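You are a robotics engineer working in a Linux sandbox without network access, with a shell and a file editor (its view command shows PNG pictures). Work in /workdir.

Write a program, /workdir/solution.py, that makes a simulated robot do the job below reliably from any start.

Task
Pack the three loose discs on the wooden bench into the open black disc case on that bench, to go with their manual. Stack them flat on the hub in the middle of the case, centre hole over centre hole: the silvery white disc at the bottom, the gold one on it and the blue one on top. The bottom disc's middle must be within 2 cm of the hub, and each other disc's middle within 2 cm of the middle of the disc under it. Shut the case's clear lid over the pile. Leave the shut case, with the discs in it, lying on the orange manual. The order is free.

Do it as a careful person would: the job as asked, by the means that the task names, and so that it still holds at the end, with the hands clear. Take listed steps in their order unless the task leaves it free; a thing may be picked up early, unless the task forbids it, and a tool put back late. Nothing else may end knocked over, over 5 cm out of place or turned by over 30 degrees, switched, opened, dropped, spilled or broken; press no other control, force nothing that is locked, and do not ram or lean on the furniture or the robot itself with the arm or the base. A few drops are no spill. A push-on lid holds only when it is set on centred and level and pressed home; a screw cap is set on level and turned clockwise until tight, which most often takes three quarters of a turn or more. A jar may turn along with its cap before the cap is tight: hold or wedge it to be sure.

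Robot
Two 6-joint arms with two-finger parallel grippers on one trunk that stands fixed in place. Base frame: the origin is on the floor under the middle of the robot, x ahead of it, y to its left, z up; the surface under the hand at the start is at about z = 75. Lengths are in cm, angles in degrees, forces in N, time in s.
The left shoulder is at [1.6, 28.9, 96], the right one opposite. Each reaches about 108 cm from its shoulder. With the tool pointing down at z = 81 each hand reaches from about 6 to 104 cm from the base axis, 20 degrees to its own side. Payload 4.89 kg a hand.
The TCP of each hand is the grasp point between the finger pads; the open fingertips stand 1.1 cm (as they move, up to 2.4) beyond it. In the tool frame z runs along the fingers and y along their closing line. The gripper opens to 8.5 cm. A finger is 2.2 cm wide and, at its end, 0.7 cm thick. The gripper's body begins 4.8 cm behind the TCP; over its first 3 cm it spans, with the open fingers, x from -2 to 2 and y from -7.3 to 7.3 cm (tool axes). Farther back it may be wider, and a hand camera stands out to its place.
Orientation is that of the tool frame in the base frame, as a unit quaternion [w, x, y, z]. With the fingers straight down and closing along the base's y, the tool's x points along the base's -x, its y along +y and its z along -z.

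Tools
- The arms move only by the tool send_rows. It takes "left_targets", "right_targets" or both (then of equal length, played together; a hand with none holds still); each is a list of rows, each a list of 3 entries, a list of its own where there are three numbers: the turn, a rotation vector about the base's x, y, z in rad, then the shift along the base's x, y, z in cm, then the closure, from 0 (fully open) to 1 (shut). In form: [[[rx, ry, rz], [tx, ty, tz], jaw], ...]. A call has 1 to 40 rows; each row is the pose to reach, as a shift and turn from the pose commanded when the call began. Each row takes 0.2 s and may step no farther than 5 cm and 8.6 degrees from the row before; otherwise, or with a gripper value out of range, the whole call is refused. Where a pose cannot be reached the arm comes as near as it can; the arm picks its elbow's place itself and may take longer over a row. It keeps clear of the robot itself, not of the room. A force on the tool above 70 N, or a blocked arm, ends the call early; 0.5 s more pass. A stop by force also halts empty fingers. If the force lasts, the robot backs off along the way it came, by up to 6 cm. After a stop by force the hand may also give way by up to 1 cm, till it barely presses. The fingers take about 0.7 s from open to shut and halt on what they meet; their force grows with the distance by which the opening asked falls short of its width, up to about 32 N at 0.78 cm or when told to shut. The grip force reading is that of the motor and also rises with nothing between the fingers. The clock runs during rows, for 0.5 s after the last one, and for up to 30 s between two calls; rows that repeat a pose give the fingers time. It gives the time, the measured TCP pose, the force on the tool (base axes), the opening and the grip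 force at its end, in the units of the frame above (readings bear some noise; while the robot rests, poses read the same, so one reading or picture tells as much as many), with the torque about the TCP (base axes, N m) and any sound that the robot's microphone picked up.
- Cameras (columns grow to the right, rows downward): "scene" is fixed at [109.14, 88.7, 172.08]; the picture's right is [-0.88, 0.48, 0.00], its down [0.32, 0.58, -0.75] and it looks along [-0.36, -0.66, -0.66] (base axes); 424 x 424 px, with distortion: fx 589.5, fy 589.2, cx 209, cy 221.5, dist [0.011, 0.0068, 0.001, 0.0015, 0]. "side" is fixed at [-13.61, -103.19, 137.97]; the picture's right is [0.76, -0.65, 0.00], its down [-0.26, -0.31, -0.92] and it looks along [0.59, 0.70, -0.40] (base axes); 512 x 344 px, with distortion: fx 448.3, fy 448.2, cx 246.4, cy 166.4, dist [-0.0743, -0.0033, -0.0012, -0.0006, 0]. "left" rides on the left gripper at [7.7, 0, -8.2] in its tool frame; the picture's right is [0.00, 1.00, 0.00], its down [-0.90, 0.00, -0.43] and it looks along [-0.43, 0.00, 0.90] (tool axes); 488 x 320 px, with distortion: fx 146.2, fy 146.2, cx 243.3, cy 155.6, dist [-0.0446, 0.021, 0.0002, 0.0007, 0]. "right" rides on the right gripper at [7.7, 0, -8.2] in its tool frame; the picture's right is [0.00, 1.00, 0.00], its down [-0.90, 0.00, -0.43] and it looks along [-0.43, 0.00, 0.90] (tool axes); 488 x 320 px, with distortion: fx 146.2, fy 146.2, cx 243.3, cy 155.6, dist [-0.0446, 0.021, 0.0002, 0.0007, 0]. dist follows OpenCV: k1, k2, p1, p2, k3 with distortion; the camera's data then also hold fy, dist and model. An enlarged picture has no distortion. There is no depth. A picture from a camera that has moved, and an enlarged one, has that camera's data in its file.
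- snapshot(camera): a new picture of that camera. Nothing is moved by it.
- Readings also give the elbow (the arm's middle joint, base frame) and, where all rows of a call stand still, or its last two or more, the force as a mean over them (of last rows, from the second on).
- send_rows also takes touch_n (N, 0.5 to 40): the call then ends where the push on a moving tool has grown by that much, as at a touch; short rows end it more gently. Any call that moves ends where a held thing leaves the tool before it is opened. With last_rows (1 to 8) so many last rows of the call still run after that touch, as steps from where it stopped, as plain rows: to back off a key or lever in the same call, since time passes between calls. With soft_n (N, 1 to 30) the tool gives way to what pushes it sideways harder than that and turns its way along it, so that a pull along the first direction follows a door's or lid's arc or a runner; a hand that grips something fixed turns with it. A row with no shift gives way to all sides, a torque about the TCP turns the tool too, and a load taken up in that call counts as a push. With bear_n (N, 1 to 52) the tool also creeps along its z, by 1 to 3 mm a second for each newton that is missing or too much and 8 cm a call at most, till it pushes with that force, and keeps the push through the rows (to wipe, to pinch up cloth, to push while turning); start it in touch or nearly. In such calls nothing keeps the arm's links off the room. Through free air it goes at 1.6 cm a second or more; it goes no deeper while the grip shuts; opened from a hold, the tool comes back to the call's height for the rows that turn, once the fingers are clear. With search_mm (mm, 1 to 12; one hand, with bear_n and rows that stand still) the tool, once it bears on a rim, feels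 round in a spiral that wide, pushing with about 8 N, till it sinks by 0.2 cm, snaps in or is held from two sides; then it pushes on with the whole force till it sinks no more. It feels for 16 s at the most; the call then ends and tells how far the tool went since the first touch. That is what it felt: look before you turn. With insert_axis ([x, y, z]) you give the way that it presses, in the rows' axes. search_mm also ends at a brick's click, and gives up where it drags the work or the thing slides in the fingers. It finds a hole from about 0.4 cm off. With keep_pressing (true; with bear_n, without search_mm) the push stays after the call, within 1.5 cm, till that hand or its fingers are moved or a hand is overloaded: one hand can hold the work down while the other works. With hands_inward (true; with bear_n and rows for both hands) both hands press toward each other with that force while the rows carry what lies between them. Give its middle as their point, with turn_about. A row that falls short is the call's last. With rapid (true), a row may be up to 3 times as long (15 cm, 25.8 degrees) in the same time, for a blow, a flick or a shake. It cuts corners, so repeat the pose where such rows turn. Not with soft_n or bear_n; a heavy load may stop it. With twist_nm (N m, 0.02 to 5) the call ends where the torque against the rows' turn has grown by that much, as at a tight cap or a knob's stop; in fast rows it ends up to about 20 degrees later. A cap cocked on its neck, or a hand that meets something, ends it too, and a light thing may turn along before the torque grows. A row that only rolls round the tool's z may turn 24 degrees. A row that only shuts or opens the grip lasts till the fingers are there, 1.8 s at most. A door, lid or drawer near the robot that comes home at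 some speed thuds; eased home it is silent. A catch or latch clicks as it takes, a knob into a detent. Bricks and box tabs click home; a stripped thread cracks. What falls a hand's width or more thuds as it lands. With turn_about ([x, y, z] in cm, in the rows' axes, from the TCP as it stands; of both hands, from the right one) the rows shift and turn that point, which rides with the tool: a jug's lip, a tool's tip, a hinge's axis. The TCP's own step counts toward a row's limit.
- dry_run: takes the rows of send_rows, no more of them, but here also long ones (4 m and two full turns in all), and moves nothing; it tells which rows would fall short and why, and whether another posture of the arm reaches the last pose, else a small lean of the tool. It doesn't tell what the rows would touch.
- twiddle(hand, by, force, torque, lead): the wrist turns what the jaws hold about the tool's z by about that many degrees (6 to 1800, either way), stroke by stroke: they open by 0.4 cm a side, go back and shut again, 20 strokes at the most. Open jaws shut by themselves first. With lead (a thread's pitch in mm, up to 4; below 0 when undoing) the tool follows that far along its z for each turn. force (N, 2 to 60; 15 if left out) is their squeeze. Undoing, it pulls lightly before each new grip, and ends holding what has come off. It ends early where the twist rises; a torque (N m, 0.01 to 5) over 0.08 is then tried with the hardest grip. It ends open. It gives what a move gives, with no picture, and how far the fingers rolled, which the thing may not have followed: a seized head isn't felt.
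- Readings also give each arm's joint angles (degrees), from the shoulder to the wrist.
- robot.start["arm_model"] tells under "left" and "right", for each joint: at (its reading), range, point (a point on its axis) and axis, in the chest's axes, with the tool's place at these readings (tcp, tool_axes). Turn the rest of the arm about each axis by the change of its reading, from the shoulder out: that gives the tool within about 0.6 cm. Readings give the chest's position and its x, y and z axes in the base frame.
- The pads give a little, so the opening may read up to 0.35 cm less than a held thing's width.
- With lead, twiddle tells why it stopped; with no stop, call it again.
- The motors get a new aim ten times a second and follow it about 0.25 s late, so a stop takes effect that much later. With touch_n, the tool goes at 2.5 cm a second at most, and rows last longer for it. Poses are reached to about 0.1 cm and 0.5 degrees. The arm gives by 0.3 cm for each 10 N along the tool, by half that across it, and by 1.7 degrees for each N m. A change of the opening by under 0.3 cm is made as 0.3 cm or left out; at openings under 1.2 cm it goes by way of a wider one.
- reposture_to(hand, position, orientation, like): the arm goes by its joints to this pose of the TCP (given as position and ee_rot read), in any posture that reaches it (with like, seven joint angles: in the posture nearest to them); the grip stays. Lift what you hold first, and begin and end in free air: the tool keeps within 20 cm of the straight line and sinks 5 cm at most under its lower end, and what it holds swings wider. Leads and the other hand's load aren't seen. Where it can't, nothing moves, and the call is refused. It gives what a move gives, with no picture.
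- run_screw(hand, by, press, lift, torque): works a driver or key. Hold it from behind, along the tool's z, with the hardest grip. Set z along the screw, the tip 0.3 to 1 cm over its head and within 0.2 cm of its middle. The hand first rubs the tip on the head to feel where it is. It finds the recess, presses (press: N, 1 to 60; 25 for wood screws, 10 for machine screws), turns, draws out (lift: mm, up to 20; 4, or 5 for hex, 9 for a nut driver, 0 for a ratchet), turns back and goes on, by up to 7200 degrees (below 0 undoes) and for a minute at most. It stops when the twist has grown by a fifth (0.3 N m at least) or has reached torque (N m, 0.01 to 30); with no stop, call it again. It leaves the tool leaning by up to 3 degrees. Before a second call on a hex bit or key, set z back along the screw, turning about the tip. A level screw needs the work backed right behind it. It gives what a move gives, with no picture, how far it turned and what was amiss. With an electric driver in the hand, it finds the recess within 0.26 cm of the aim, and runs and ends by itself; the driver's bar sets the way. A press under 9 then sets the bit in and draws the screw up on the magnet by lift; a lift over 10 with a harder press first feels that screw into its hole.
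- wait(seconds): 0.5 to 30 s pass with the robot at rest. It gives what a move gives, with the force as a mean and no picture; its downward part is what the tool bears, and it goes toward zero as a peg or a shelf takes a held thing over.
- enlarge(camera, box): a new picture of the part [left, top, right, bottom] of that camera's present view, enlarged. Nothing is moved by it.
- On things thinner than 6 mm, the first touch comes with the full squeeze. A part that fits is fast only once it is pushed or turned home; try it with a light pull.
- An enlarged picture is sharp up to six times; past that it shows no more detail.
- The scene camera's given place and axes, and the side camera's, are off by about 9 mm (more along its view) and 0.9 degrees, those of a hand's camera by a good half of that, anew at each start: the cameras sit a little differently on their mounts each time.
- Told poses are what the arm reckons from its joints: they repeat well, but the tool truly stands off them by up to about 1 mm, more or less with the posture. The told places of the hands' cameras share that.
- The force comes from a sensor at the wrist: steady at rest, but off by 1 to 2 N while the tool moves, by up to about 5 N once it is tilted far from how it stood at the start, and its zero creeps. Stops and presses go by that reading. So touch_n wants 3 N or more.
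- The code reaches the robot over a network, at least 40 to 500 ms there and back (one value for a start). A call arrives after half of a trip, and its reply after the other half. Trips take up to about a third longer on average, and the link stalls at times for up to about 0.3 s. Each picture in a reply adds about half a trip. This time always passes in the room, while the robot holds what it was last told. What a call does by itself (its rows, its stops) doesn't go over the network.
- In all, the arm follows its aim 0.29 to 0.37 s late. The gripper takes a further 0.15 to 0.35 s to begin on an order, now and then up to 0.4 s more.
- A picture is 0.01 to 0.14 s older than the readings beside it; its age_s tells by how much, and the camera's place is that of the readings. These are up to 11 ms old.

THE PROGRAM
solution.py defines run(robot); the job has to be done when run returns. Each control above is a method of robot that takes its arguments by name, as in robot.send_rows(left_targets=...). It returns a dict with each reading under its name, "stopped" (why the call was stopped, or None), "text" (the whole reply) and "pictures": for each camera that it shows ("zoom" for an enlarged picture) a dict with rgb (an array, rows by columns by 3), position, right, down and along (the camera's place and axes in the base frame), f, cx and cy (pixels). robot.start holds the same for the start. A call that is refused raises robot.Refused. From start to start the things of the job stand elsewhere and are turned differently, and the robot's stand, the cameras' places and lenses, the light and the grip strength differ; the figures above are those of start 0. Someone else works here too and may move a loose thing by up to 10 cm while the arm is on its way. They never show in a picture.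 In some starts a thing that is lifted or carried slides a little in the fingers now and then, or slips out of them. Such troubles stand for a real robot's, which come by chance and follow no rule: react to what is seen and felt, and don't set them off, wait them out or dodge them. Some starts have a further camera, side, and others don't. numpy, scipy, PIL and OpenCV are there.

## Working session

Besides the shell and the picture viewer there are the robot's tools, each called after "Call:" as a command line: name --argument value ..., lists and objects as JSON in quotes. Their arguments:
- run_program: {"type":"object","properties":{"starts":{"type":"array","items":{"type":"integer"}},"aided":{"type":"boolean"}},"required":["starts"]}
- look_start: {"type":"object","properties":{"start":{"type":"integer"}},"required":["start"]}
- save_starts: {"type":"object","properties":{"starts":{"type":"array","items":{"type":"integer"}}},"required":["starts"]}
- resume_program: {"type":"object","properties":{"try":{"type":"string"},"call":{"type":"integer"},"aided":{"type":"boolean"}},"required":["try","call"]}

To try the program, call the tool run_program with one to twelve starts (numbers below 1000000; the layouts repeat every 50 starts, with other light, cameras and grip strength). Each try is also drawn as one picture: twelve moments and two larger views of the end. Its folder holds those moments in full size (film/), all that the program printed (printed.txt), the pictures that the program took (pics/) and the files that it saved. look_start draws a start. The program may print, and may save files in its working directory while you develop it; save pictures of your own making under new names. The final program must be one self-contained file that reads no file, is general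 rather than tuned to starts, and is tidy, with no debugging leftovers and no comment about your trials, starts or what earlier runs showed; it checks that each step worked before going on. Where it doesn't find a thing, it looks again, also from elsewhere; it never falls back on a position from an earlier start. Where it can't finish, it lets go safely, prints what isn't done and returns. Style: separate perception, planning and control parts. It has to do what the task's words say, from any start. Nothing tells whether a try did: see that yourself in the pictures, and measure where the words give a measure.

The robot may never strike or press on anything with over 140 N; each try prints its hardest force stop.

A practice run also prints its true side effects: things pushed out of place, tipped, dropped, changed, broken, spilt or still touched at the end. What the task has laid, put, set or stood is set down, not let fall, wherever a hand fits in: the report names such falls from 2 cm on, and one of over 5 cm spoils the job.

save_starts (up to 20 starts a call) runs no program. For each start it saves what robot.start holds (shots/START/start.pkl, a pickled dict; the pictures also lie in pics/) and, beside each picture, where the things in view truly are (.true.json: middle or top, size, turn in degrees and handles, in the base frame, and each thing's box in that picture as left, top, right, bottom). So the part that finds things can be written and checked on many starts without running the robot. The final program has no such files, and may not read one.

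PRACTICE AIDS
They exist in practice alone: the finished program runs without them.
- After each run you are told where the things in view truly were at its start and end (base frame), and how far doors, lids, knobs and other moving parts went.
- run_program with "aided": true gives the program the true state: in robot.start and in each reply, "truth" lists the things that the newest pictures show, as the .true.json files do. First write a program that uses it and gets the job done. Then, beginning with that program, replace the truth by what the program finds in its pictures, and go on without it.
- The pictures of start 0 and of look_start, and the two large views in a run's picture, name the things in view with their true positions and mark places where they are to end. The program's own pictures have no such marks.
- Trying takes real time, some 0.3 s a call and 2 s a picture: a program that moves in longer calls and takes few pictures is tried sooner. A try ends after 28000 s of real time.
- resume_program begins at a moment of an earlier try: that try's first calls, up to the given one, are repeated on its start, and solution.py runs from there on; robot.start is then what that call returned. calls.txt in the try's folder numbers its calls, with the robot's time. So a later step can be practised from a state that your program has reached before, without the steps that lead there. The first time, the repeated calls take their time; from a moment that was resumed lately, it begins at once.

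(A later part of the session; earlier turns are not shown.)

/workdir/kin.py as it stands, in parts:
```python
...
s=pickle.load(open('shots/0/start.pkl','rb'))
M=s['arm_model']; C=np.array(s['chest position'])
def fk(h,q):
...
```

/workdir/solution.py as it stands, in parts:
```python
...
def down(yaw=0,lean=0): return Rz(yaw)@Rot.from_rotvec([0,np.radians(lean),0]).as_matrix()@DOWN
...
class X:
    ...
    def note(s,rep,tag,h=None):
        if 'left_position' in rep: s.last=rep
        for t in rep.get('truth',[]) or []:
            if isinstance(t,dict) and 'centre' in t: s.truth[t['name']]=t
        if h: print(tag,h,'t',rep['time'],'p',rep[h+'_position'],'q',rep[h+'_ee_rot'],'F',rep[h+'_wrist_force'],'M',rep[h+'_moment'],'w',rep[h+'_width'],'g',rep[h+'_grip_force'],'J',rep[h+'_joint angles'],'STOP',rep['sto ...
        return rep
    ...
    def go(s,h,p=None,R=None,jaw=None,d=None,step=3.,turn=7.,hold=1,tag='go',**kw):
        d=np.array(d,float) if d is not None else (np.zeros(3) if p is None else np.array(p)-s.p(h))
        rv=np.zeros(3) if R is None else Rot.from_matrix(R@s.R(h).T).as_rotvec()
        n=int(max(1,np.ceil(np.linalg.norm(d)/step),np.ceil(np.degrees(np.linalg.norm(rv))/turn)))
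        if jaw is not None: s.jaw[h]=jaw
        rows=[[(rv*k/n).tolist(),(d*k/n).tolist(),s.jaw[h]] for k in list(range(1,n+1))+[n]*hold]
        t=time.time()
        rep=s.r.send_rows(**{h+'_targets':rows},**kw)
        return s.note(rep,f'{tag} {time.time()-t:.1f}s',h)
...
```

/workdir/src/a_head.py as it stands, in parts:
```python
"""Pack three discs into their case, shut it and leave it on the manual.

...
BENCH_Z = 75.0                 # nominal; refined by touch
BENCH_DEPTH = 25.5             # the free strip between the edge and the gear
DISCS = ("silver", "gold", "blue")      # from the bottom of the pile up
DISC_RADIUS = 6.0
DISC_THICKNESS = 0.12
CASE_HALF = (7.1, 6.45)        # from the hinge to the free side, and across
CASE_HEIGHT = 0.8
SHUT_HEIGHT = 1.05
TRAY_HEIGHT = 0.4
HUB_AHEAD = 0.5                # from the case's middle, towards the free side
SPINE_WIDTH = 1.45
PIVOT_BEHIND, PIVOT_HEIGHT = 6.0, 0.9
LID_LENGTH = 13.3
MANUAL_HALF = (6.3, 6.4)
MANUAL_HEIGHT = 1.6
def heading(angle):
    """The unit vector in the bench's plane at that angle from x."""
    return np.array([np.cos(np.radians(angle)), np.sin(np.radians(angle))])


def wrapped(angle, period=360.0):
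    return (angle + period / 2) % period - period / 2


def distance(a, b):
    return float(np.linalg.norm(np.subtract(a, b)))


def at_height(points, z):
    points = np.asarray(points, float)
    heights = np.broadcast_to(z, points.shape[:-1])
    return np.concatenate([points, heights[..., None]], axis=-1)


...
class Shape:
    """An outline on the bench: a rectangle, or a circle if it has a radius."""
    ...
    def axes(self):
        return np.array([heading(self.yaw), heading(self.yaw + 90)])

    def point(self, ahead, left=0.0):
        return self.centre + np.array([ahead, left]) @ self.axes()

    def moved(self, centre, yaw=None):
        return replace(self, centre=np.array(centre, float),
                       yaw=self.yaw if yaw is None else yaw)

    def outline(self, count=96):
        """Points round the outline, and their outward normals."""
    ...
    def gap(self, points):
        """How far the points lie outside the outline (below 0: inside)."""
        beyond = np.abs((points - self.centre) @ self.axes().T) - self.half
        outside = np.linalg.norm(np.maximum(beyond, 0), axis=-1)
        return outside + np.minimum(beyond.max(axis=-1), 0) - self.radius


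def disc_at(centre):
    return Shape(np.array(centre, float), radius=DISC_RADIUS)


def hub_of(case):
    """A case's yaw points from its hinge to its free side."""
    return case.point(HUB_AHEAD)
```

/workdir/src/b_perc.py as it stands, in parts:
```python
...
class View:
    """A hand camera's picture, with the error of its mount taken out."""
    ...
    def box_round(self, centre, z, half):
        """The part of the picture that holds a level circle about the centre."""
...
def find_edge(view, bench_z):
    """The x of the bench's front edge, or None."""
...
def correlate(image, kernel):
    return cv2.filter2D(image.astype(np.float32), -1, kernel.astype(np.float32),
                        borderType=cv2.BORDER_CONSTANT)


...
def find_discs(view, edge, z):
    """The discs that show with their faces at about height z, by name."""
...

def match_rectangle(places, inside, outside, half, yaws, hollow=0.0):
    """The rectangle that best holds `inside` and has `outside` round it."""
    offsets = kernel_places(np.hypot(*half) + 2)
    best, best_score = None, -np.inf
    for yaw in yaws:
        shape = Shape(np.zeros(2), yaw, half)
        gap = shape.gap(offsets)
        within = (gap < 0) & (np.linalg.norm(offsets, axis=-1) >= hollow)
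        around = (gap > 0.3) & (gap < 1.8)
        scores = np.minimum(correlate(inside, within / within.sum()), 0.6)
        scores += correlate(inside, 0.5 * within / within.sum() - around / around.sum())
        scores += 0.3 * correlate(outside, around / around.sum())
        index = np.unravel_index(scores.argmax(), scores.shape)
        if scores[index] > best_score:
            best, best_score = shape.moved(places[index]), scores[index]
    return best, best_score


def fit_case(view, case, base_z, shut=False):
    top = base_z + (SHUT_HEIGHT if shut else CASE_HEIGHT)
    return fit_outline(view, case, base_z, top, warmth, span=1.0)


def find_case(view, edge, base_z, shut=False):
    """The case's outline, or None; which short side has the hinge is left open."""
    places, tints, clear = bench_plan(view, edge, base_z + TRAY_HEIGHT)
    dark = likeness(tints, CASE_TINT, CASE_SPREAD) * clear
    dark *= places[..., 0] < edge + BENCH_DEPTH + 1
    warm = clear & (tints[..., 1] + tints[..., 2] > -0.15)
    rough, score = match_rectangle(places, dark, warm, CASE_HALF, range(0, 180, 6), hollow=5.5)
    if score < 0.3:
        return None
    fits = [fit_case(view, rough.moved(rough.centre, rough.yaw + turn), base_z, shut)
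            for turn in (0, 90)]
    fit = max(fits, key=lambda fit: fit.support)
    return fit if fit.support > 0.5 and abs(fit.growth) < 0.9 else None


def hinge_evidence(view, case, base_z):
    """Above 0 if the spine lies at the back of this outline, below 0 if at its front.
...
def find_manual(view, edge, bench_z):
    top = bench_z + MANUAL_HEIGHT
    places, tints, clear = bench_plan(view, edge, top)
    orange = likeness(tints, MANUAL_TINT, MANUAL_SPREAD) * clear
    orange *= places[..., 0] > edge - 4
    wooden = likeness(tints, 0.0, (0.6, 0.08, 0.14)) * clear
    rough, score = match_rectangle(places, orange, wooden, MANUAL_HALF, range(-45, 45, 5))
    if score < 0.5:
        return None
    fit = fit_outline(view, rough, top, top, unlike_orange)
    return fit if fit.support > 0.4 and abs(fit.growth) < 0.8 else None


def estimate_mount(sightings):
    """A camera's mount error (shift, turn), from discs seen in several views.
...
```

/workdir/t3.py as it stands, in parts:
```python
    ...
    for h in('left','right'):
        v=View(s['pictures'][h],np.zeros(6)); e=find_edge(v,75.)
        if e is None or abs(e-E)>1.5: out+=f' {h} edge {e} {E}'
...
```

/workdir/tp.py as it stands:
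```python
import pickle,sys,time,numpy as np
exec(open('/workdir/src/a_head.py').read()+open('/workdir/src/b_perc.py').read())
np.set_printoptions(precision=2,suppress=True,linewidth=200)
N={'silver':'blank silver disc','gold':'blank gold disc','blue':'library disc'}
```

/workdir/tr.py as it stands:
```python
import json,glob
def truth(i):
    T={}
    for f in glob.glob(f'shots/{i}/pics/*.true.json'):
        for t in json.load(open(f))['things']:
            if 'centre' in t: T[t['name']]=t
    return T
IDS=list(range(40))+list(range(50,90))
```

```bash
cd /workdir/src && python3 - <<'E'
s=open('b_perc.py').read()
old=s[s.index("        scores = np.minimum(correlate(inside, within"):s.index("        index = np.unravel_index")]
new='''        contrast = within / within.sum() - around / around.sum()
        scores = correlate(inside - 0.3 * outside, contrast)
'''
s=s.replace(old,new)
s=s.replace("    orange *= places[..., 0] > edge - 4\n","    orange *= places[..., 0] > edge\n")
s=s.replace("    if score < 0.3:\n        return None\n    fits","    if score < 0.25:\n        return None\n    fits")
s=s.replace("    if score < 0.5:\n","    if score < 0.35:\n")
s=s.replace('''def match_rectangle(''','''def true_disc(view, fit):
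    """The disc's place, with its height judged from how large it looks."""
    below = view.position[:2]
    return disc_at(below + (fit.shape.centre - below) * DISC_RADIUS / (DISC_RADIUS + fit.growth))


def match_rectangle(''')
open('b_perc.py','w').write(s)
E
cat > c_plan.py <<'E'
# ------------------------------------------------------------ planning
#
# A route is a list of places of one thing, joined by straight slides.

MARGIN = 1.5                   # kept between a sliding thing and the others
STATION_Y = -14.0              # where both arms can work on the case
STATION_OVERHANG = 0.7         # of the open case's free side
CASE_OVERHANG = 3.8            # of the shut case, for the pinch
DISC_INSET = 2.4               # from the edge to the middle of a disc to be pinched
PICKUP_APART, PICKUP_LIMIT = 16.5, 36.0     # from the case, and the level hand's reach in y
LONGEST_SLIDE = 20.0           # a disc creeps under the fingers, so they are set anew


def along_route(route, step=1.0, turn=5.0):
    """The places on the route, at most so far apart."""
    places = [route[0]]
    for start, end in zip(route, route[1:]):
        shift, swing = end.centre - start.centre, end.yaw - start.yaw
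        count = int(np.ceil(max(np.linalg.norm(shift) / step, abs(swing) / turn)))
        places += [start.moved(start.centre + shift * k / count, start.yaw + swing * k / count)
                   for k in range(1, count + 1)]
    return places


def route_length(route):
    return sum(distance(a.centre, b.centre) for a, b in zip(route, route[1:]))


def swept_points(route):
    return np.concatenate([place.outline(32)[0] for place in along_route(route, 1.5, 6.0)])


def is_free(route, obstacles):
    """True if it keeps its margin, or at least gets no nearer to what it starts beside."""
    swept, start = swept_points(route), swept_points(route[:1])
    return all(other.gap(swept).min() >= min(MARGIN, other.gap(start).min() - 0.15)
               for other in obstacles)


def gear_behind(edge):
    return Shape(np.array([edge + BENCH_DEPTH + 50, 0.0]), half=(50.0, 200.0))


def places_near(thing, edge, span):
    """A grid of places on the free strip for the thing's middle."""
    return [np.array([edge + inset, thing.centre[1] + aside])
            for inset in np.arange(6.0, BENCH_DEPTH - 7, 2.4)
            for aside in np.arange(-span, span + 1, 3.0)]


def find_route(thing, goals, obstacles, edge):
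    """The cheapest free route to one of the (place, cost) goals, or None."""
    goals = [(goal, cost) for goal, cost in goals
             if all(other.gap(swept_points([goal])).min() >= MARGIN for other in obstacles)]
    options = [(cost, [thing, goal]) for goal, cost in goals]
    for via in places_near(thing, edge, 18.0) + [thing.centre]:
        halfway = thing.moved(via)
        if not goals or not is_free([thing, halfway], obstacles):
            continue
        for goal, cost in goals:
            options.append((cost + 2, [thing, halfway, goal]))
            if goal.yaw != thing.yaw:
                options.append((cost + 4, [thing, halfway, goal.moved(via), goal]))
    options.sort(key=lambda option: option[0] + route_length(option[1]))
    return next((route for _, route in options[:600] if is_free(route, obstacles)), None)


def next_slide(name, thing, goals, fixed, discs, edge, depth=2):
    """The slide to make now, as (name, route), or None if there is no way.

    It is the thing's own, or else that of a loose disc which is in its way."""
    others = {other: disc for other, disc in discs.items() if other != name}
    route = find_route(thing, goals, fixed + list(others.values()), edge)
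    if route is not None:
        return name, route
    wanted = find_route(thing, goals, fixed, edge) if depth and others else None
    if wanted is None:
        return None
    swept = swept_points(wanted)
    blocker = min(others, key=lambda other: others[other].gap(swept).min())
    asides = [disc_at(centre) for centre in places_near(others[blocker], edge, 24.0)]
    asides = [(aside, 0.0) for aside in asides
              if aside.gap(swept).min() > MARGIN + 1.5 and aside.centre[1] > STATION_Y + 8]
    return next_slide(blocker, others[blocker], asides, fixed + [thing], others, edge, depth - 1)


def case_goals(case, edge, overhang, ys):
    """Places at the edge with the hinge at the far side, reached by the lesser turn."""
    x = edge + CASE_HALF[0] - overhang
    yaw = case.yaw + wrapped(180 - case.yaw)
    return [case.moved((x, y), yaw) for y in ys]


def pickup_goals(case, edge):
    """Places at the edge, left of the case, from which a disc can be pinched."""
    first = case.centre[1] + PICKUP_APART
    return [(disc_at((edge + DISC_INSET, y)), 0.1 * (y - first))
            for y in np.arange(first, PICKUP_LIMIT, 1.5)]


def first_part(route, length):
    """The route as far as that length."""
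    places = along_route(route, 0.6, 4.0)
    lengths = np.cumsum([0] + [route_length(pair) for pair in zip(places, places[1:])])
    return places[:np.searchsorted(lengths, length, side="right")]


def yaw_clear_of_lid(places, case):
    """The yaw with which a hand on these places keeps clear of the raised lid."""
    lid = Shape(case.point(-PIVOT_BEHIND - 1.5), case.yaw, (1.6, CASE_HALF[1]))

    def room(yaw):
        knuckles = [Shape(place.centre, yaw, (2.2, 7.4)) for place in places]
        bodies = [Shape(part.point(-3.3), yaw, (7.1, 4.0)) for part in knuckles]
        return min(lid.gap(part.outline(32)[0]).min() for part in knuckles + bodies)

    return max((0, -30, 30, -60, 60, -90, 90, -120, 120), key=lambda yaw: min(room(yaw), 2.5))


def lid_sweep(case, bench_z):
    """Fingertip places that lead the lid from wide open to shut, with the hand's lean.

    The lean lengthens the left arm's reach behind the lid."""
    ahead, up = at_height(heading(case.yaw), 0), np.array([0, 0, 1.0])
    pivot = at_height(case.point(-PIVOT_BEHIND, -3.0), bench_z + PIVOT_HEIGHT)
    sweep = []
    for angle in np.linspace(126, 0, 22):
        cos, sin = heading(angle)
        along_lid, off_lid = cos * ahead + sin * up, cos * up - sin * ahead
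        tip = pivot + (LID_LENGTH - 1.8) * along_lid + (0.3 + 1.1 * sin) * off_lid
        sweep.append((tip, 25 * np.clip((angle - 50) / 50, 0, 1)))
    return sweep


E
cat > d_ctrl.py <<'E'
# ------------------------------------------------------------ control

OPEN, NARROW, SHUT = 0.0, 0.6, 1.0
TIP_BEYOND = {OPEN: 1.07, NARROW: 2.2, SHUT: 2.38}      # from the TCP to the fingertips
TRAVEL_Z = 95.0                # above the raised lid, which the cameras hardly show
SURVEY_Z = 105.0
LEVEL_YAW = 45.0               # the level hand points ahead and to the left
LEVEL_AXIS = at_height(heading(LEVEL_YAW), 0)
LEVEL = np.column_stack([np.cross((0, 0, 1.0), LEVEL_AXIS), (0, 0, 1.0), LEVEL_AXIS])
LEVEL_POSTURE = [0, 10, 0, 140, 60, -45, -90]
DOWN_POSTURE = [0, 10, 0, 95, 105, 90, 0]
PINCH_DEPTH = 2.0              # how far the fingertips go in over a thing's rim
PINCH_RUN = 3.6                # their straight way in and out


class Setback(Exception):
    """A step didn't work as meant; it can be tried anew."""


class Unfinished(Exception):
    """The job can't be carried on."""


def pointing_down(yaw=0.0, lean=0.0):
    """At yaw 0 the fingers close along y and the camera is on the robot's side."""
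    turn = Rotation.from_euler("zx", [yaw, -lean], degrees=True)
    return turn.as_matrix() @ np.diag([-1.0, 1.0, -1.0])


def poses_between(stops, step, turn):
    """Poses (position, rotation) from the first stop on through the others."""
    poses = []
    for (start, facing), (end, final) in zip(stops, stops[1:]):
        swing = Rotation.from_matrix(final @ facing.T).as_rotvec()
        count = int(np.ceil(max(distance(start, end) / step,
                                np.degrees(np.linalg.norm(swing)) / turn, 1e-6)))
        poses += [(start + (end - start) * k / count,
                   Rotation.from_rotvec(swing * k / count).as_matrix() @ facing)
                  for k in range(1, count + 1)]
    return poses


class Hand:
    """One arm with its gripper and camera."""

    def __init__(self, robot, name, readings):
        self.robot, self.name, self.readings = robot, name, readings
        self.base = np.array(robot.start["arm_model"][name]["point"][0][:2])
        self.side = np.sign(self.base[1])
        self.mount = np.zeros(6)
        self.jaw = OPEN
        self.is_level = False
        self.heard_click = False

    @property
    def position(self):
        return np.array(self.readings[self.name + "_position"], float)

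    @property
    def rotation(self):
        w, x, y, z = self.readings[self.name + "_ee_rot"]
        return Rotation.from_quat([x, y, z, w]).as_matrix()

    @property
    def width(self):
        return self.readings[self.name + "_width"]

    @property
    def yaw(self):
        return float(np.degrees(np.arctan2(-self.rotation[0, 1], self.rotation[1, 1])))

    def reach(self, z):
        """How far from the arm's base the tool can point straight down."""
        return min(90.0, 87.0 - (z - 94.0) / 3)

    def reaches(self, xy, z):
        return distance(xy, self.base) <= self.reach(z)

    def nearest_in_reach(self, xy, z):
        return self.base + (xy - self.base) * min(1.0, self.reach(z) / distance(xy, self.base))

    def play(self, poses, **options):
        """Sends the poses as rows; gives why they were stopped, or None."""
        while poses:
            origin, facing, rows = self.position, self.rotation, []
            while poses and len(rows) < 40 and (not rows or np.linalg.norm(rows[-1][0]) < 2.8):
                (position, rotation), poses = poses[0], poses[1:]
                rows.append([Rotation.from_matrix(rotation @ facing.T).as_rotvec().tolist(),
                             (position - origin).tolist(), self.jaw])
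            reply = self.robot.send_rows(**{self.name + "_targets": rows}, **options)
            self.readings.update(reply)
            self.heard_click |= "click" in reply["text"].lower()
            if reply["stopped"]:
                return reply["stopped"]
        return None

    def move(self, *stops, step=4.0, turn=8.0):
        """Goes through free air by the stops (position, rotation)."""
        poses = poses_between([(self.position, self.rotation), *stops], step, turn)
        stopped = self.play(poses + poses[-1:])
        if stopped or distance(self.position, stops[-1][0]) > 1.0:
            raise Setback(f"the {self.name} hand didn't get there ({stopped or 'out of reach'})")

    def set_jaw(self, jaw):
        self.jaw = jaw
        self.play([(self.position, self.rotation)] * 3)

    def descend_to_touch(self, depth, force, step=0.3):
        """True if it met something within that depth."""
        start = self.position, self.rotation
        poses = poses_between([start, (start[0] - (0, 0, depth), start[1])], step, 8.0)
        return self.play(poses, touch_n=force) is not None

    def reposture(self, position, rotation, posture):
        x, y, z, w = Rotation.from_matrix(rotation).as_quat()
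        reply = self.robot.reposture_to(hand=self.name, position=list(map(float, position)),
                                        orientation=[w, x, y, z], like=posture)
        self.readings.update(reply)
        self.is_level = abs(self.rotation[2, 2]) < 0.5
        if reply["stopped"]:
            raise Setback(f"the {self.name} arm was stopped while changing its posture")

    def snapshot(self):
        return View(self.robot.snapshot(camera=self.name)["pictures"][self.name], self.mount)

    def close_up(self, view, centre, z, half):
        """An enlarged picture of a part of the view just taken."""
        reply = self.robot.enlarge(camera=self.name, box=view.box_round(centre, z, half))
        close = View(reply["pictures"]["zoom"], self.mount)
        close.wood = view.wood
        return close

    # With the tool pointing down.

    def fly(self, xy, z, yaw=0.0, lean=0.0, jaw=OPEN):
        """Goes up, across above everything, and straight down to the place."""
        self.jaw = jaw
        start, end = self.position, at_height(xy, z)
        up, over = (at_height(p[:2], max(p[2], TRAVEL_Z)) for p in (start, end))
        halfway = (up + over) / 2, pointing_down((self.yaw + yaw) / 2, lean / 2)
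        final = pointing_down(yaw, lean)
        stops = [(up, self.rotation), halfway, (over, final), (end, final)]
        here = distance(start, end) < 0.3 and np.allclose(self.rotation, final, atol=0.02)
        if not here:
            self.move(*stops)

    def look(self, centre, z=TRAVEL_Z, yaw=0.0):
        """A view from above the place, or from as near as the arm gets."""
        self.fly(self.nearest_in_reach(centre + 3.0 * heading(yaw), z), z, yaw)
        return self.snapshot()

    def rise(self):
        if self.position[2] < TRAVEL_Z - 0.5:
            self.move((at_height(self.position[:2], TRAVEL_Z), self.rotation))

    def touch(self, xy, surface, yaw, jaw, force=4.0):
        """Sets the fingertips on a surface expected at that height; gives its true height."""
        above = at_height(xy, surface + TIP_BEYOND[jaw] + 1.1)
        if self.position[2] < TRAVEL_Z - 8 and distance(self.position[:2], xy) < 4:
            self.move((above, pointing_down(yaw)), step=2.0)
        else:
            self.fly(xy, above[2], yaw, jaw=jaw)
        if not self.descend_to_touch(2.0, force):
            raise Setback("nothing lies under the fingers")
        return self.position[2] - TIP_BEYOND[jaw]

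    def drag(self, path, force, step=0.6):
        """Bears down and leads the fingers by the (xy, yaw) path, taking the thing along."""
        start = self.position, self.rotation
        stops = [(at_height(xy, start[0][2]), pointing_down(yaw)) for xy, yaw in path]
        poses = poses_between([start, *stops], step + 0.05, 4.5)
        stopped = self.play([start] * 3 + poses + poses[-1:], bear_n=force)
        if stopped:
            raise Setback(f"the slide was stopped ({stopped})")

    # With the tool level, one finger above the other.

    def fingertips(self):
        return self.position + TIP_BEYOND[SHUT] * LEVEL_AXIS

    def shift(self, *offsets, step=2.0):
        """Moves by each offset in turn, counted from where it stands."""
        self.move(*[(self.position + offset, self.rotation) for offset in offsets], step=step)

    def stand_before(self, tips, jaw):
        """Goes along the bench's edge to where the fingers start for the pinch."""
        self.jaw = jaw
        way = tips - PINCH_RUN * LEVEL_AXIS - self.fingertips()
        corner = way * (1, 0, 1) if way[0] < 0 else way * (0, 1, 1)
        self.shift(corner, way, step=3.0)

    def pinch(self, tips):
        """Goes in and shuts the fingers; gives the thickness held."""
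        self.shift(tips - self.fingertips(), step=0.9)
        self.set_jaw(SHUT)
        return self.width

    def let_go(self, jaw):
        self.set_jaw(jaw)
        self.shift(-PINCH_RUN * LEVEL_AXIS, step=0.9)


E
cat > e_task.py <<'E'
# ------------------------------------------------------------ the job

ATTEMPTS = 14                  # rounds of looking and acting for each part of the job
DISC_JAW, CASE_JAW = 0.75, 0.65         # openings of the level hand round each
DISC_LIFT, CASE_LIFT = 1.5, MANUAL_HEIGHT + 0.7
LAY_SHORT = 3.9                # a disc is laid this far before the hub, clear of the fingers
LAY_PROUD = 3.3                # the case is laid this far out over the manual's front
SEATED = 0.17                  # a disc within this of the hub lies inside the tray's walls
CREEP = 1.12                   # the fingers go this much farther than the disc under them


class Job:
    """What is known of the bench, and the steps; each one looks before it acts."""

    def __init__(self, robot):
        self.robot = robot
        readings = dict(robot.start)
        self.left, self.right = Hand(robot, "left", readings), Hand(robot, "right", readings)
        self.bench_z = BENCH_Z
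        self.edge = self.case = self.manual = None
        self.loose = {}
        self.packed = []
        self.lid_shut = False
        self.on_manual = False

    def do(self):
        self.persist("survey the bench", self.survey)
        for name in DISCS:
            self.persist(f"pack the {name} disc", lambda: self.pack(name))
        self.persist("shut the lid", self.shut_lid)
        self.persist("lay the case on the manual", self.shelve)
        self.clear_hands()

    def persist(self, what, step):
        """Repeats the step until it finds its part of the job done."""
        for _ in range(ATTEMPTS):
            try:
                if step():
                    return
            except (Setback, self.robot.Refused) as setback:
                print(f"While trying to {what}: {setback}")
                self.clear_hands()
        raise Unfinished(f"couldn't {what}")

    def undone(self):
        parts = [f"the {name} disc isn't packed" for name in DISCS if name not in self.packed]
        parts += ["the lid isn't shut"] * (not self.lid_shut)
        return parts + ["the case isn't on the manual"] * (not self.on_manual)

    # The arms' places.

    def clear_hands(self):
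        """Sets down what is held and takes both hands off the things."""
        for hand in (self.left, self.right):
            try:
                if not hand.is_level:
                    hand.rise()
                elif hand.jaw == SHUT:
                    hand.descend_to_touch(max(hand.position[2] - self.bench_z - 0.15, 0.01), 3.0)
                    hand.let_go(CASE_JAW)
                elif hand.fingertips()[0] > self.edge - 3.5:
                    hand.let_go(hand.jaw)
            except (Setback, self.robot.Refused) as setback:
                print(f"While clearing the hands: {setback}")

    def park(self, hand):
        if not hand.is_level:
            hand.fly(np.array([self.edge - 2, 45 * hand.side]), SURVEY_Z)
        elif hand.position[1] > self.case.centre[1] - 13:
            waiting = [self.edge - 1.8, self.case.centre[1] - 10, self.bench_z + 0.6]
            hand.stand_before(np.array(waiting), hand.jaw)

    def use(self, hand):
        """Makes the hand ready to work pointing down, with the other out of its way."""
        self.park(self.right if hand is self.left else self.left)
        if hand.is_level:
            hand.shift(np.array([0, 0, 100 - hand.position[2]]), step=4.0)
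            hand.reposture((55, -45, 100), pointing_down(), DOWN_POSTURE)
        return hand

    def level_hand(self):
        """The right hand, level and in front of the bench's edge."""
        hand = self.right
        if not hand.is_level:
            if self.left.position[1] < 25:
                self.park(self.left)
            hand.fly(np.array([50.0, -25.0]), 108)
            hand.reposture((42, -15, 102), LEVEL, LEVEL_POSTURE)
            waiting = np.array([self.edge - 6, self.case.centre[1] - 14.2, self.bench_z + 0.6])
            hand.jaw = DISC_JAW
            hand.move((at_height(waiting[:2], 100), LEVEL), (waiting, LEVEL))
        return hand

    def presser(self, places):
        """The hand that is to slide a thing by these places."""
        reached = all(self.left.reaches(place.centre, TRAVEL_Z) for place in places)
        return self.use(self.left if reached else self.right)

    # Looking.

    def survey(self):
        """Finds the edge and the things, and learns how the hand cameras sit."""
        hands = self.left, self.right
        edges = [find_edge(hand.snapshot(), self.bench_z) for hand in hands]
        edges = [edge for edge in edges if edge is not None] or [self.left.position[0]]
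        self.edge = float(np.mean(edges))
        wide = {hand: hand.look(np.array([self.edge + 8, 24 * hand.side]), SURVEY_Z)
                for hand in hands}
        self.measure_edge(wide.values())
        for hand in hands:
            self.calibrate(self.use(hand), wide[hand])
        wide = [View(wide[hand].lens, hand.mount) for hand in hands]
        self.measure_edge(wide)
        case, manual = self.spot_case(wide[1]), find_manual(wide[1], self.edge, self.bench_z)
        self.manual = manual.shape if manual else self.locate_manual(self.right)
        self.case = self.locate_case(self.right, case.shape.centre if case else None)
        for name in DISCS:
            if name not in self.loose:
                self.locate_disc(self.use(self.left), name)
        return True

    def measure_edge(self, views):
        edges = [edge for edge in (find_edge(view, self.bench_z) for view in views) if edge]
        if not edges or np.ptp(edges) > 3:
            raise Setback("the bench's edge doesn't show")
        self.edge = float(np.mean(edges))

    def calibrate(self, hand, wide):
        """Views the nearest disc with the wrist turned to both sides."""
        hand.mount = np.zeros(6)
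        views = [View(wide.lens, hand.mount)]
        self.spot_discs(views[0])
        if not self.loose:
            self.locate_disc(hand, DISCS[0])
        disc = min(self.loose.values(), key=lambda disc: distance(disc.centre, hand.position[:2]))
        views += [hand.look(disc.centre, z, yaw) for yaw, z in ((-75, 98), (0, 95), (75, 98))]
        sightings = [(view, fit) for view in views for fit in self.spot_discs(view).values()]
        if len(sightings) < 3:
            raise Setback("too few discs show to check the camera")
        hand.mount = estimate_mount(sightings)
        for view in views:
            self.spot_discs(View(view.lens, hand.mount))

    def spot_discs(self, view):
        """The unpacked discs that show in the view; notes their places."""
        found = find_discs(view, self.edge, self.bench_z + DISC_THICKNESS)
        found = {name: fit for name, fit in found.items() if name not in self.packed}
        self.loose.update({name: fit.shape for name, fit in found.items()})
        return found

    def case_base(self):
        return self.bench_z + MANUAL_HEIGHT * self.on_manual

    def spot_case(self, view):
        """The case's outline, sought first where it was last."""
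        if self.case is not None:
            fit = fit_case(view, self.case, self.case_base(), self.lid_shut)
            if fit.support > 0.6 and abs(fit.growth) < 0.5:
                return fit
        return find_case(view, self.edge, self.case_base(), self.lid_shut)

    def search(self, hand, what, spot, guess):
        """A view from right above the thing, and its fit; sweeps the bench if need be."""
        looks = [(guess, TRAVEL_Z)] if guess is not None else []
        looks += [(np.array([self.edge + inset, y * hand.side]), SURVEY_Z)
                  for inset, y in ((8, 10), (10, -15), (8, 45), (12, 25))]
        for centre, z in looks:
            view = hand.look(centre, z)
            fit = spot(view)
            if fit and (z != TRAVEL_Z or distance(fit.shape.centre, centre) > 3.5):
                view = hand.look(fit.shape.centre)
                fit = spot(view)
            if fit:
                return view, fit
        raise Setback(f"{what} doesn't show")

    def locate_disc(self, hand, name):
        guess = self.loose[name].centre if name in self.loose else None
        view, fit = self.search(hand, f"the {name} disc",
                                lambda view: self.spot_discs(view).get(name), guess)
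        self.loose[name] = true_disc(view, fit)
        return self.loose[name]

    def locate_manual(self, hand):
        guess = self.manual.centre if self.manual else None
        _, fit = self.search(hand, "the manual",
                             lambda view: find_manual(view, self.edge, self.bench_z), guess)
        return fit.shape

    def locate_case(self, hand, guess):
        """The case, measured in a close-up, which stays at hand as self.close."""
        view, fit = self.search(hand, "the case", self.spot_case, guess)
        self.spot_discs(view)
        case, evidence = fit.shape, 0.0
        for yaw in (70, -70, None):
            self.close = hand.close_up(view, case.centre, self.case_base(), 11.5)
            case = fit_case(self.close, case, self.case_base(), self.lid_shut).shape
            if self.case is not None and abs(wrapped(case.yaw - self.case.yaw, 180)) < 45:
                return case.moved(case.centre, self.case.yaw + wrapped(case.yaw - self.case.yaw, 180))
            evidence += hinge_evidence(self.close, case, self.case_base())
            if abs(evidence) > 2.0:
                return case.moved(case.centre, case.yaw + 180 * (evidence < 0))
            if yaw is not None:
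                view = hand.look(case.centre, TRAVEL_Z, yaw)
        raise Setback("it isn't clear which side of the case has the hinge")

    def review_case(self):
        hand = self.presser([self.case])
        self.case = self.locate_case(hand, self.case.centre)
        return hand

    # Sliding.

    def slide_towards(self, name, thing, goals):
        """Makes one slide: of the thing, or of a disc that is in its way."""
        fixed = [gear_behind(self.edge), self.manual] + [self.case] * (name != "case")
        discs = {other: disc for other, disc in self.loose.items()
                 if self.case.gap(disc.centre) > DISC_RADIUS - 1.5 or other == name}
        slide = next_slide(name, thing, goals, fixed, discs, self.edge)
        if slide is None:
            raise Setback(f"there is no free way for the {name}")
        mover, route = slide
        if mover == "case":
            self.slide_case(route)
        elif mover == name or self.still_there(mover):
            self.slide_disc(mover, route)
            if mover != name:
                self.still_there(mover)

    def still_there(self, name):
        before = self.loose[name]
        return distance(self.locate_disc(self.presser([before]), name).centre, before.centre) < 0.7

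    def slide_disc(self, name, route):
        places = first_part(route, LONGEST_SLIDE)
        hand = self.presser(places)
        yaw = yaw_clear_of_lid(places[::3] + places[-1:], self.case)
        start, end = places[0].centre, places[-1].centre
        stretch = CREEP if distance(start, end) < 5 else 1.0
        behind = (start - end) * 0.08
        surface = hand.touch(start + behind, self.bench_z + DISC_THICKNESS, yaw, NARROW)
        print("DBG surface", surface)
        path = [(start + behind + stretch * (place.centre - start), yaw) for place in places[1:]]
        self.loose[name] = places[-1]
        hand.drag(path, 6.0)

    def pile_top(self):
        if self.lid_shut:
            return self.case_base() + SHUT_HEIGHT
        return self.case_base() + TRAY_HEIGHT + DISC_THICKNESS * len(self.packed)

    def slide_case(self, route, force=6.0):
        """Presses on both sides of the hub, the camera away from the lid."""
        places = along_route(route, 0.6, 4.0)
        hand = self.presser(places)
        yaw = float(np.clip(wrapped(places[0].yaw - 180), -145, 145))
        surface = hand.touch(hub_of(places[0]), self.pile_top(), yaw, OPEN)
        print("DBG surface", surface, self.pile_top())
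        if abs(surface - self.pile_top()) > 0.7:
            raise Setback("the fingers didn't come down in the case")
        self.case = places[-1]
        hand.drag([(hub_of(place), yaw + place.yaw - places[0].yaw) for place in places[1:]], force)

    def at_edge(self, overhang, slack, turn):
        """True if the case lies at the edge with its hinge at the far side."""
        front = self.case.point(CASE_HALF[0])
        return (abs(self.edge - front[0] - overhang) < slack
                and abs(wrapped(self.case.yaw - 180)) < turn)

    def suits_arms(self, case):
        return self.left.reaches(case.centre + (1, 0), TRAVEL_Z + 3) and case.centre[1] < 0

    def station_case(self):
        """True if the case lies ready to take discs; if not, slides it that way."""
        if self.at_edge(STATION_OVERHANG + 0.2, 0.9, 6) and self.suits_arms(self.case):
            return True
        goals = case_goals(self.case, self.edge, STATION_OVERHANG, STATION_Y + np.arange(-4, 9, 2))
        self.slide_towards("case", self.case, [(goal, 2 * abs(goal.centre[1] - STATION_Y))
                                               for goal in goals if self.suits_arms(goal)])
        return False

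    # Packing a disc.

    def pack(self, name):
        self.review_case()
        if self.case.gap(self.loose[name].centre) < 0:
            return self.seat(name)
        if self.station_case():
            self.level_hand()
            if self.bring_to_edge(name):
                self.carry_disc(name)
        return False

    def can_pinch(self, disc):
        return (abs(disc.centre[0] - self.edge - DISC_INSET) < 0.55
                and self.case.centre[1] + PICKUP_APART - 3 < disc.centre[1] < PICKUP_LIMIT + 4)

    def bring_to_edge(self, name):
        for _ in range(8):
            disc = self.locate_disc(self.presser([self.loose[name]]), name)
            if self.can_pinch(disc) or self.case.gap(disc.centre) < 0:
                return self.can_pinch(disc)
            self.slide_towards(name, disc, pickup_goals(self.case, self.edge))
        return False

    def carry_disc(self, name):
        """Pinches the disc at the edge and lays it on the front of the case."""
        def grip_on(disc):
            return at_height(disc.point(PINCH_DEPTH - DISC_RADIUS), self.bench_z + 0.15)

        hand = self.level_hand()
        hand.stand_before(grip_on(self.loose[name]), DISC_JAW)
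        disc = self.locate_disc(self.left, name)
        if not self.can_pinch(disc) or distance(grip_on(disc), hand.fingertips()) > PINCH_RUN + 1:
            raise Setback(f"the {name} disc has moved")
        if not 0.04 < hand.pinch(grip_on(disc)) < 0.4:
            raise Setback(f"the fingers haven't got the {name} disc")
        hand.shift(np.array([0, 0, DISC_LIFT]), step=0.5)
        self.case = self.locate_case(self.left, self.case.centre)
        if not self.at_edge(STATION_OVERHANG + 0.2, 1.2, 10):
            raise Setback("the case has moved")
        spot = self.case.point(HUB_AHEAD + LAY_SHORT)
        hand.shift(at_height(spot - disc.centre, 0))
        self.loose[name] = disc_at(spot)
        view = self.left.snapshot()
        held = find_discs(view, self.edge, self.bench_z + DISC_LIFT).get(name)
        if held is None or hand.width < 0.04:
            raise Setback(f"the {name} disc has slipped out")
        correction = spot - held.shape.centre
        room = min(self.edge, self.case.point(CASE_HALF[0])[0]) - 1.1 - hand.fingertips()[0]
        correction[0] = np.clip(correction[0], -1.0, room)
        lowered = self.bench_z + CASE_HEIGHT + 0.15 - hand.position[2]
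        hand.shift(at_height(correction, 0), at_height(correction, lowered), step=0.5)
        hand.let_go(0.8)

    def seat(self, name):
        """True if the disc lies on the hub; if not, presses on it and slides it there."""
        fit = find_discs(self.close, self.edge, self.pile_top() + DISC_THICKNESS).get(name)
        if fit is None:
            self.locate_disc(self.presser([self.case]), name)
            return False
        disc = self.loose[name] = true_disc(self.close, fit)
        miss = hub_of(self.case) - disc.centre
        print("DBG seat", self.case.axes() @ miss, fit.growth, fit.support)
        if np.abs(self.case.axes() @ miss).max() < SEATED:
            self.packed.append(name)
            del self.loose[name]
            return True
        hand, yaw = self.presser([self.case]), wrapped(self.case.yaw - 180)
        hand.touch(disc.centre, self.bench_z + CASE_HEIGHT + DISC_THICKNESS, yaw, OPEN)
        way = miss * (CREEP + 0.25 / np.linalg.norm(miss))
        self.loose[name] = disc_at(hub_of(self.case))
        hand.drag([(disc.centre + way, yaw)], 4.0, step=0.3)
        return False

    # Shutting the lid.

    def shut_lid(self):
        self.review_case()
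        if not (abs(wrapped(self.case.yaw - 180)) < 15 and self.suits_arms(self.case)):
            self.station_case()
            return False
        hand, yaw = self.use(self.left), wrapped(self.case.yaw - 180)
        sweep = [(tip, pointing_down(yaw, lean), lean)
                 for tip, lean in lid_sweep(self.case, self.bench_z)]
        poses = [(tip - TIP_BEYOND[SHUT] * rotation[:, 2], rotation) for tip, rotation, _ in sweep]
        hand.fly(poses[0][0][:2], poses[0][0][2], yaw, sweep[0][2], jaw=SHUT)
        hand.heard_click = False
        hand.move(*poses[1:-2])
        hand.play(poses_between(poses[-3:], 0.6, 8.0), touch_n=15)
        hand.descend_to_touch(1.0, 8.0, step=0.2)
        proud = hand.position[2] - TIP_BEYOND[SHUT] - self.bench_z - SHUT_HEIGHT
        print("DBG lid", proud, hand.heard_click)
        self.lid_shut = hand.heard_click or abs(proud) < 0.1
        hand.rise()
        return self.lid_shut

    # Laying the case on the manual.

    def shelve(self):
        hand = self.review_case()
        if self.on_manual:
            return self.centre_on_manual(hand)
        if self.at_edge(CASE_OVERHANG, 0.6, 5) and self.suits_arms(self.case):
            self.carry_case()
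        else:
            goals = case_goals(self.case, self.edge, CASE_OVERHANG, STATION_Y + np.arange(-4, 9, 2))
            self.slide_towards("case", self.case,
                               [(goal, 0.0) for goal in goals if self.suits_arms(goal)])
        return False

    def carry_case(self):
        """Pinches the case by its near right corner and sets it on the manual."""
        def grip_on(case):
            corner = case.point(CASE_HALF[0] - PINCH_DEPTH, CASE_HALF[1] - PINCH_DEPTH)
            return at_height(corner, self.bench_z + 0.6)

        hand = self.level_hand()
        hand.stand_before(grip_on(self.case), CASE_JAW)
        self.case = case = self.locate_case(self.left, self.case.centre)
        if not self.at_edge(CASE_OVERHANG, 0.8, 6) or distance(grip_on(case), hand.fingertips()) > PINCH_RUN + 1:
            raise Setback("the case has moved")
        manual = find_manual(self.left.snapshot(), self.edge, self.bench_z)
        print("DBG manual", self.manual, manual and (manual.shape, manual.support))
        if manual and distance(manual.shape.centre, self.manual.centre) > 1.0:
            self.manual = manual.shape
        thickness = hand.pinch(grip_on(case))
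        print("DBG thickness", thickness)
        if not 0.7 < thickness < 1.6:
            raise Setback("the fingers haven't got the case")
        hand.shift(np.array([0, 0, CASE_LIFT]), step=0.5)
        spot = self.manual.centre + (CASE_HALF[0] - MANUAL_HALF[0] - LAY_PROUD, 0)
        hand.shift(at_height(spot - case.centre, 0))
        if hand.width < 0.7:
            raise Setback("the case has slipped out")
        hand.descend_to_touch(1.2, 3.0, step=0.2)
        self.case, self.on_manual = case.moved(spot), True
        hand.let_go(0.7)

    def centre_on_manual(self, hand):
        if distance(self.case.centre, self.manual.centre) < 0.8:
            return True
        square = self.case.yaw + wrapped(self.manual.yaw - self.case.yaw, 90)
        self.slide_case([self.case, self.case.moved(self.manual.centre, square)], force=4.0)
        return False


def run(robot):
    job = Job(robot)
    try:
        job.do()
    except Unfinished as reason:
        job.clear_hands()
        print(f"Stopped, as I {reason}: {'; '.join(job.undone())}.")
    else:
        print("The discs are in the shut case, which lies on the manual.")
E
cat > z_dbg.py <<'E'


# ---- development wrapper
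import builtins as _b, time as _t, traceback as _tb
_log=open('log.txt','w'); _notes=[]
np.set_printoptions(precision=2,suppress=True,linewidth=250)
def print(*a):
    s=' '.join(('%.2f'%x if isinstance(x,float) else str(x)) for x in a); _log.write('## '+s+'\n'); _log.flush()
    if not s.startswith('DBG'): _notes.append(s[:150])
class _Proxy:
    def __init__(s,r): s.r=r; s.start=r.start; s.Refused=r.Refused; s.n=0; s.T={}; s.t0=_t.time()
    def __getattr__(s,k):
        f=getattr(s.r,k)
        def g(**kw):
            who='/'.join(x.name for x in _tb.extract_stack()[:-1] if x.name not in('play','move','<lambda>','<listcomp>','<dictcomp>','persist','do','run','_run','<module>') and x.filename==_tb.extract_stack()[-1].filename)
            rep=f(**kw); s.n+=1
            line=f'{s.n} {k[:4]} {who}'
            if 'time' in rep and 'left_position' in rep:
                h=kw.get('hand') or ('left' if 'left_targets' in kw else 'right')
                line+=f" t{rep['time']:.0f} {h[0]} n{len(kw.get(h+'_targets',[]))} p{rep[h+'_position']} F{rep[h+'_wrist_force']} w{rep[h+'_width']}"
                if rep['stopped']: line+=' STOP '+rep['stopped'][:20]+'..'+rep['stopped'][-50:] if 'as was asked' not in rep['stopped'] else ' TOUCH'
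                if 'heard' in rep['text']: line+=' '+rep['text'][rep['text'].index('heard'):][:40].split('\n')[0]
            for t in rep.get('truth',[]) or []:
                nm={'blank silver disc':'S','blank gold disc':'G','library disc':'B','silver disc case':'C','silver disc case lid':'L','manual':'M'}.get(t['name'])
                if nm and 'centre' in t:
                    v=(t['centre'],t.get('yaw'),t.get('tilt')) if nm!='L' else round(t.get('now'))
                    if s.T.get(nm)!=v: s.T[nm]=v; line+=f' <{nm} {v}>'
            _log.write(line.replace(', ',',')+'\n'); _log.flush()
            return rep
        return g
_run=run
def run(robot):
    p=_Proxy(robot)
    try: _run(p)
    finally:
        _b.print(' | '.join(_notes)[-700:], 'real %.0f'%(_t.time()-p.t0))
E
cd .. && cat > mk.sh <<'E'
cd /workdir/src
if [ "$1" = final ]; then cat a_head.py b_perc.py c_plan.py d_ctrl.py e_task.py | grep -v 'print("DBG' > ../solution.py
else cat a_head.py b_perc.py c_plan.py d_ctrl.py e_task.py z_dbg.py > ../solution.py; fi
python3 -m py_compile ../solution.py
E
bash mk.sh; python3 t3.py; cat > t4.py <<'E'
exec(open('tp.py').read()+open('src/c_plan.py').read())
from tr import *
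for i in range(40):
    T=truth(i); e=T['manual']['centre'][0]-4.0; tc=T['silver disc case']
    case=Shape(np.array(tc['centre'][:2]),tc['yaw'],CASE_HALF); man=Shape(np.array(T['manual']['centre'][:2]),0,MANUAL_HALF)
    D={n:disc_at(T[N[n]]['centre'][:2]) for n in N}; out=f'{i}:'; t0=time.time()
    suits=lambda c: distance(c.centre+(1,0),(6,42))<=87-4/3
    for k in range(6):
        goals=[(g,2*abs(g.centre[1]-STATION_Y)) for g in case_goals(case,e,STATION_OVERHANG,STATION_Y+np.arange(-4,9,2)) if suits(g)]
        s=next_slide('case',case,goals,[gear_behind(e),man],D,e)
        if s is None: out+=' FAIL'; break
        n,r=s; out+=f' {n}({len(r)-1} legs,{route_length(r):.0f})y{r[-1].centre[1]:.0f}'
        if n=='case': case=r[-1]; break
        D[n]=r[-1]
    for name in DISCS:
        for k in range(6):
            s=next_slide(name,D[name],pickup_goals(case,e),[gear_behind(e),man,case],D,e)
            if s is None: out+=' FAIL'; break
            n,r=s; out+=f' {n}({len(r)-1},{route_length(r):.0f})y{r[-1].centre[1]:.0f}a{yaw_clear_of_lid(first_part(r,20)[::3],case)}'
            if n==name: break
            D[n]=r[-1]
        del D[name]
    print(out,'%.1fs'%(time.time()-t0))
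E
python3 t4.py
```

```text
32  left FPcase [-0.72  0.52] -89 s0.52 vis0.5 dy-28
60  left FPcase [-1.26  0.29] 90 s0.60 vis0.6 dy-32
86  left FPcase [-0.89 -0.18] 90 s0.69 vis0.7 dy-34
-0.19025609089666737 0.471495483607424
0: case(1 legs,8)y-14 silver(1,4)y2a0 gold(1,17)y19a0 blue(1,11)y36a0 0.3s
1: case(1 legs,19)y-14 silver(1,14)y2a-60 gold(1,12)y18a0 blue(1,11)y32a0 0.3s
2: case(1 legs,5)y-14 silver(1,4)y10a0 gold(1,8)y25a0 blue(1,11)y36a0 0.3s
3: case(1 legs,9)y-14 silver(1,12)y6a0 gold(1,7)y20a0 blue(1,9)y36a0 0.3s
4: case(1 legs,8)y-14 silver(1,15)y6a0 gold(1,12)y20a0 blue(1,15)y36a0 0.3s
5: case(1 legs,7)y-14 silver(1,4)y7a0 gold(1,16)y20a0 blue(1,9)y36a0 0.3s
6: case(1 legs,8)y-14 silver(1,4)y2a0 gold(1,11)y20a0 blue(1,10)y36a0 0.3s
7: case(1 legs,9)y-14 silver(1,17)y2a0 gold(1,14)y24a0 blue(1,12)y36a0 0.3s
8: case(1 legs,7)y-14 silver(1,6)y6a0 gold(1,15)y26a0 blue(1,16)y36a0 0.3s
9: silver(1 legs,5)y1 case(1 legs,11)y-14 silver(1,13)y2a-60 gold(1,5)y16a0 blue(1,11)y34a0 0.4s
10: case(1 legs,6)y-14 silver(1,11)y4a0 gold(1,13)y24a0 blue(1,16)y36a0 0.3s
11: case(1 legs,2)y-14 silver(1,15)y2a0 gold(1,13)y20a0 blue(1,12)y36a0 0.3s
12: case(1 legs,5)y-14 silver(1,15)y2a-90 gold(1,3)y19a0 blue(1,14)y36a0 0.3s
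13: case(1 legs,11)y-14 silver(1,14)y12a0 gold(1,17)y24a0 blue(1,19)y36a0 0.4s
14: case(1 legs,14)y-16 silver(1,15)y0a-60 gold(1,8)y18a0 blue(1,16)y34a0 0.3s
15: gold(1 legs,7)y19 silver(1 legs,9)y4 case(1 legs,18)y-14 silver(1,6)y4a0 gold(1,11)y18a0 blue(1,10)y36a0 0.7s
16: case(1 legs,9)y-14 silver(1,12)y10a0 gold(1,8)y25a0 blue(1,10)y36a0 0.3s
17: case(1 legs,12)y-14 silver(1,6)y12a0 gold(1,4)y28a0 blue(1,11)y36a0 0.3s
18: case(1 legs,14)y-18 silver(1,9)y-2a-30 gold(1,4)y18a0 blue(1,9)y34a0 0.3s
19: case(1 legs,9)y-14 silver(1,15)y6a0 gold(1,5)y20a0 blue(1,16)y36a0 0.4s
20: case(1 legs,4)y-14 silver(1,15)y12a0 gold(1,10)y28a0 blue(1,15)y36a0 0.3s
21: case(1 legs,10)y-14 silver(1,9)y6a0 gold(1,9)y25a0 blue(1,13)y36a0 0.3s
22: case(1 legs,9)y-14 silver(1,13)y2a-60 gold(1,6)y22a0 blue(1,8)y36a0 0.3s
23: case(1 legs,9)y-14 silver(1,3)y12a0 gold(1,11)y32a0 blue(1,20)y36a0 0.3s
24: case(1 legs,3)y-14 silver(1,9)y4a0 gold(1,6)y25a0 blue(1,19)y36a0 0.3s
25: case(1 legs,7)y-14 silver(1,13)y2a0 gold(1,7)y20a0 blue(1,11)y36a0 0.3s
26: case(1 legs,2)y-14 silver(1,13)y8a0 gold(1,6)y28a0 blue(1,18)y36a0 0.3s
27: case(1 legs,10)y-14 silver(1,6)y2a0 gold(1,10)y25a0 blue(1,6)y36a0 0.3s
28: case(1 legs,4)y-14 silver(1,9)y4a0 gold(1,15)y22a0 blue(1,20)y36a0 0.3s
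29: case(1 legs,3)y-14 silver(1,5)y6a0 gold(1,10)y22a0 blue(1,20)y36a0 0.3s
30: case(1 legs,12)y-14 silver(1,3)y6a0 gold(1,10)y20a0 blue(1,8)y36a0 0.3s
31: case(1 legs,13)y-14 silver(1,15)y2a0 gold(1,9)y24a0 blue(1,6)y36a0 0.3s
32: case(1 legs,9)y-14 silver(1,10)y10a0 gold(1,14)y26a0 blue(1,16)y36a0 0.3s
33: case(1 legs,7)y-14 silver(1,9)y10a0 gold(1,16)y26a0 blue(1,17)y36a0 0.3s
34: case(1 legs,12)y-14 silver(1,11)y14a0 gold(1,13)y31a0 blue(1,24)y36a0 0.3s
35: case(1 legs,7)y-14 silver(1,9)y2a-30 gold(1,14)y19a0 blue(1,15)y36a0 0.2s
36: case(1 legs,11)y-18 silver(1,12)y-2a-90 gold(1,15)y12a0 blue(1,15)y32a0 0.2s
37: case(1 legs,8)y-14 silver(1,9)y7a0 gold(1,3)y24a0 blue(1,16)y36a0 0.2s
38: case(1 legs,6)y-14 silver(1,4)y10a0 gold(1,3)y30a0 blue(1,22)y36a0 0.2s
39: case(1 legs,12)y-14 silver(1,6)y12a0 gold(1,15)y25a0 blue(1,17)y36a0 0.2s
```

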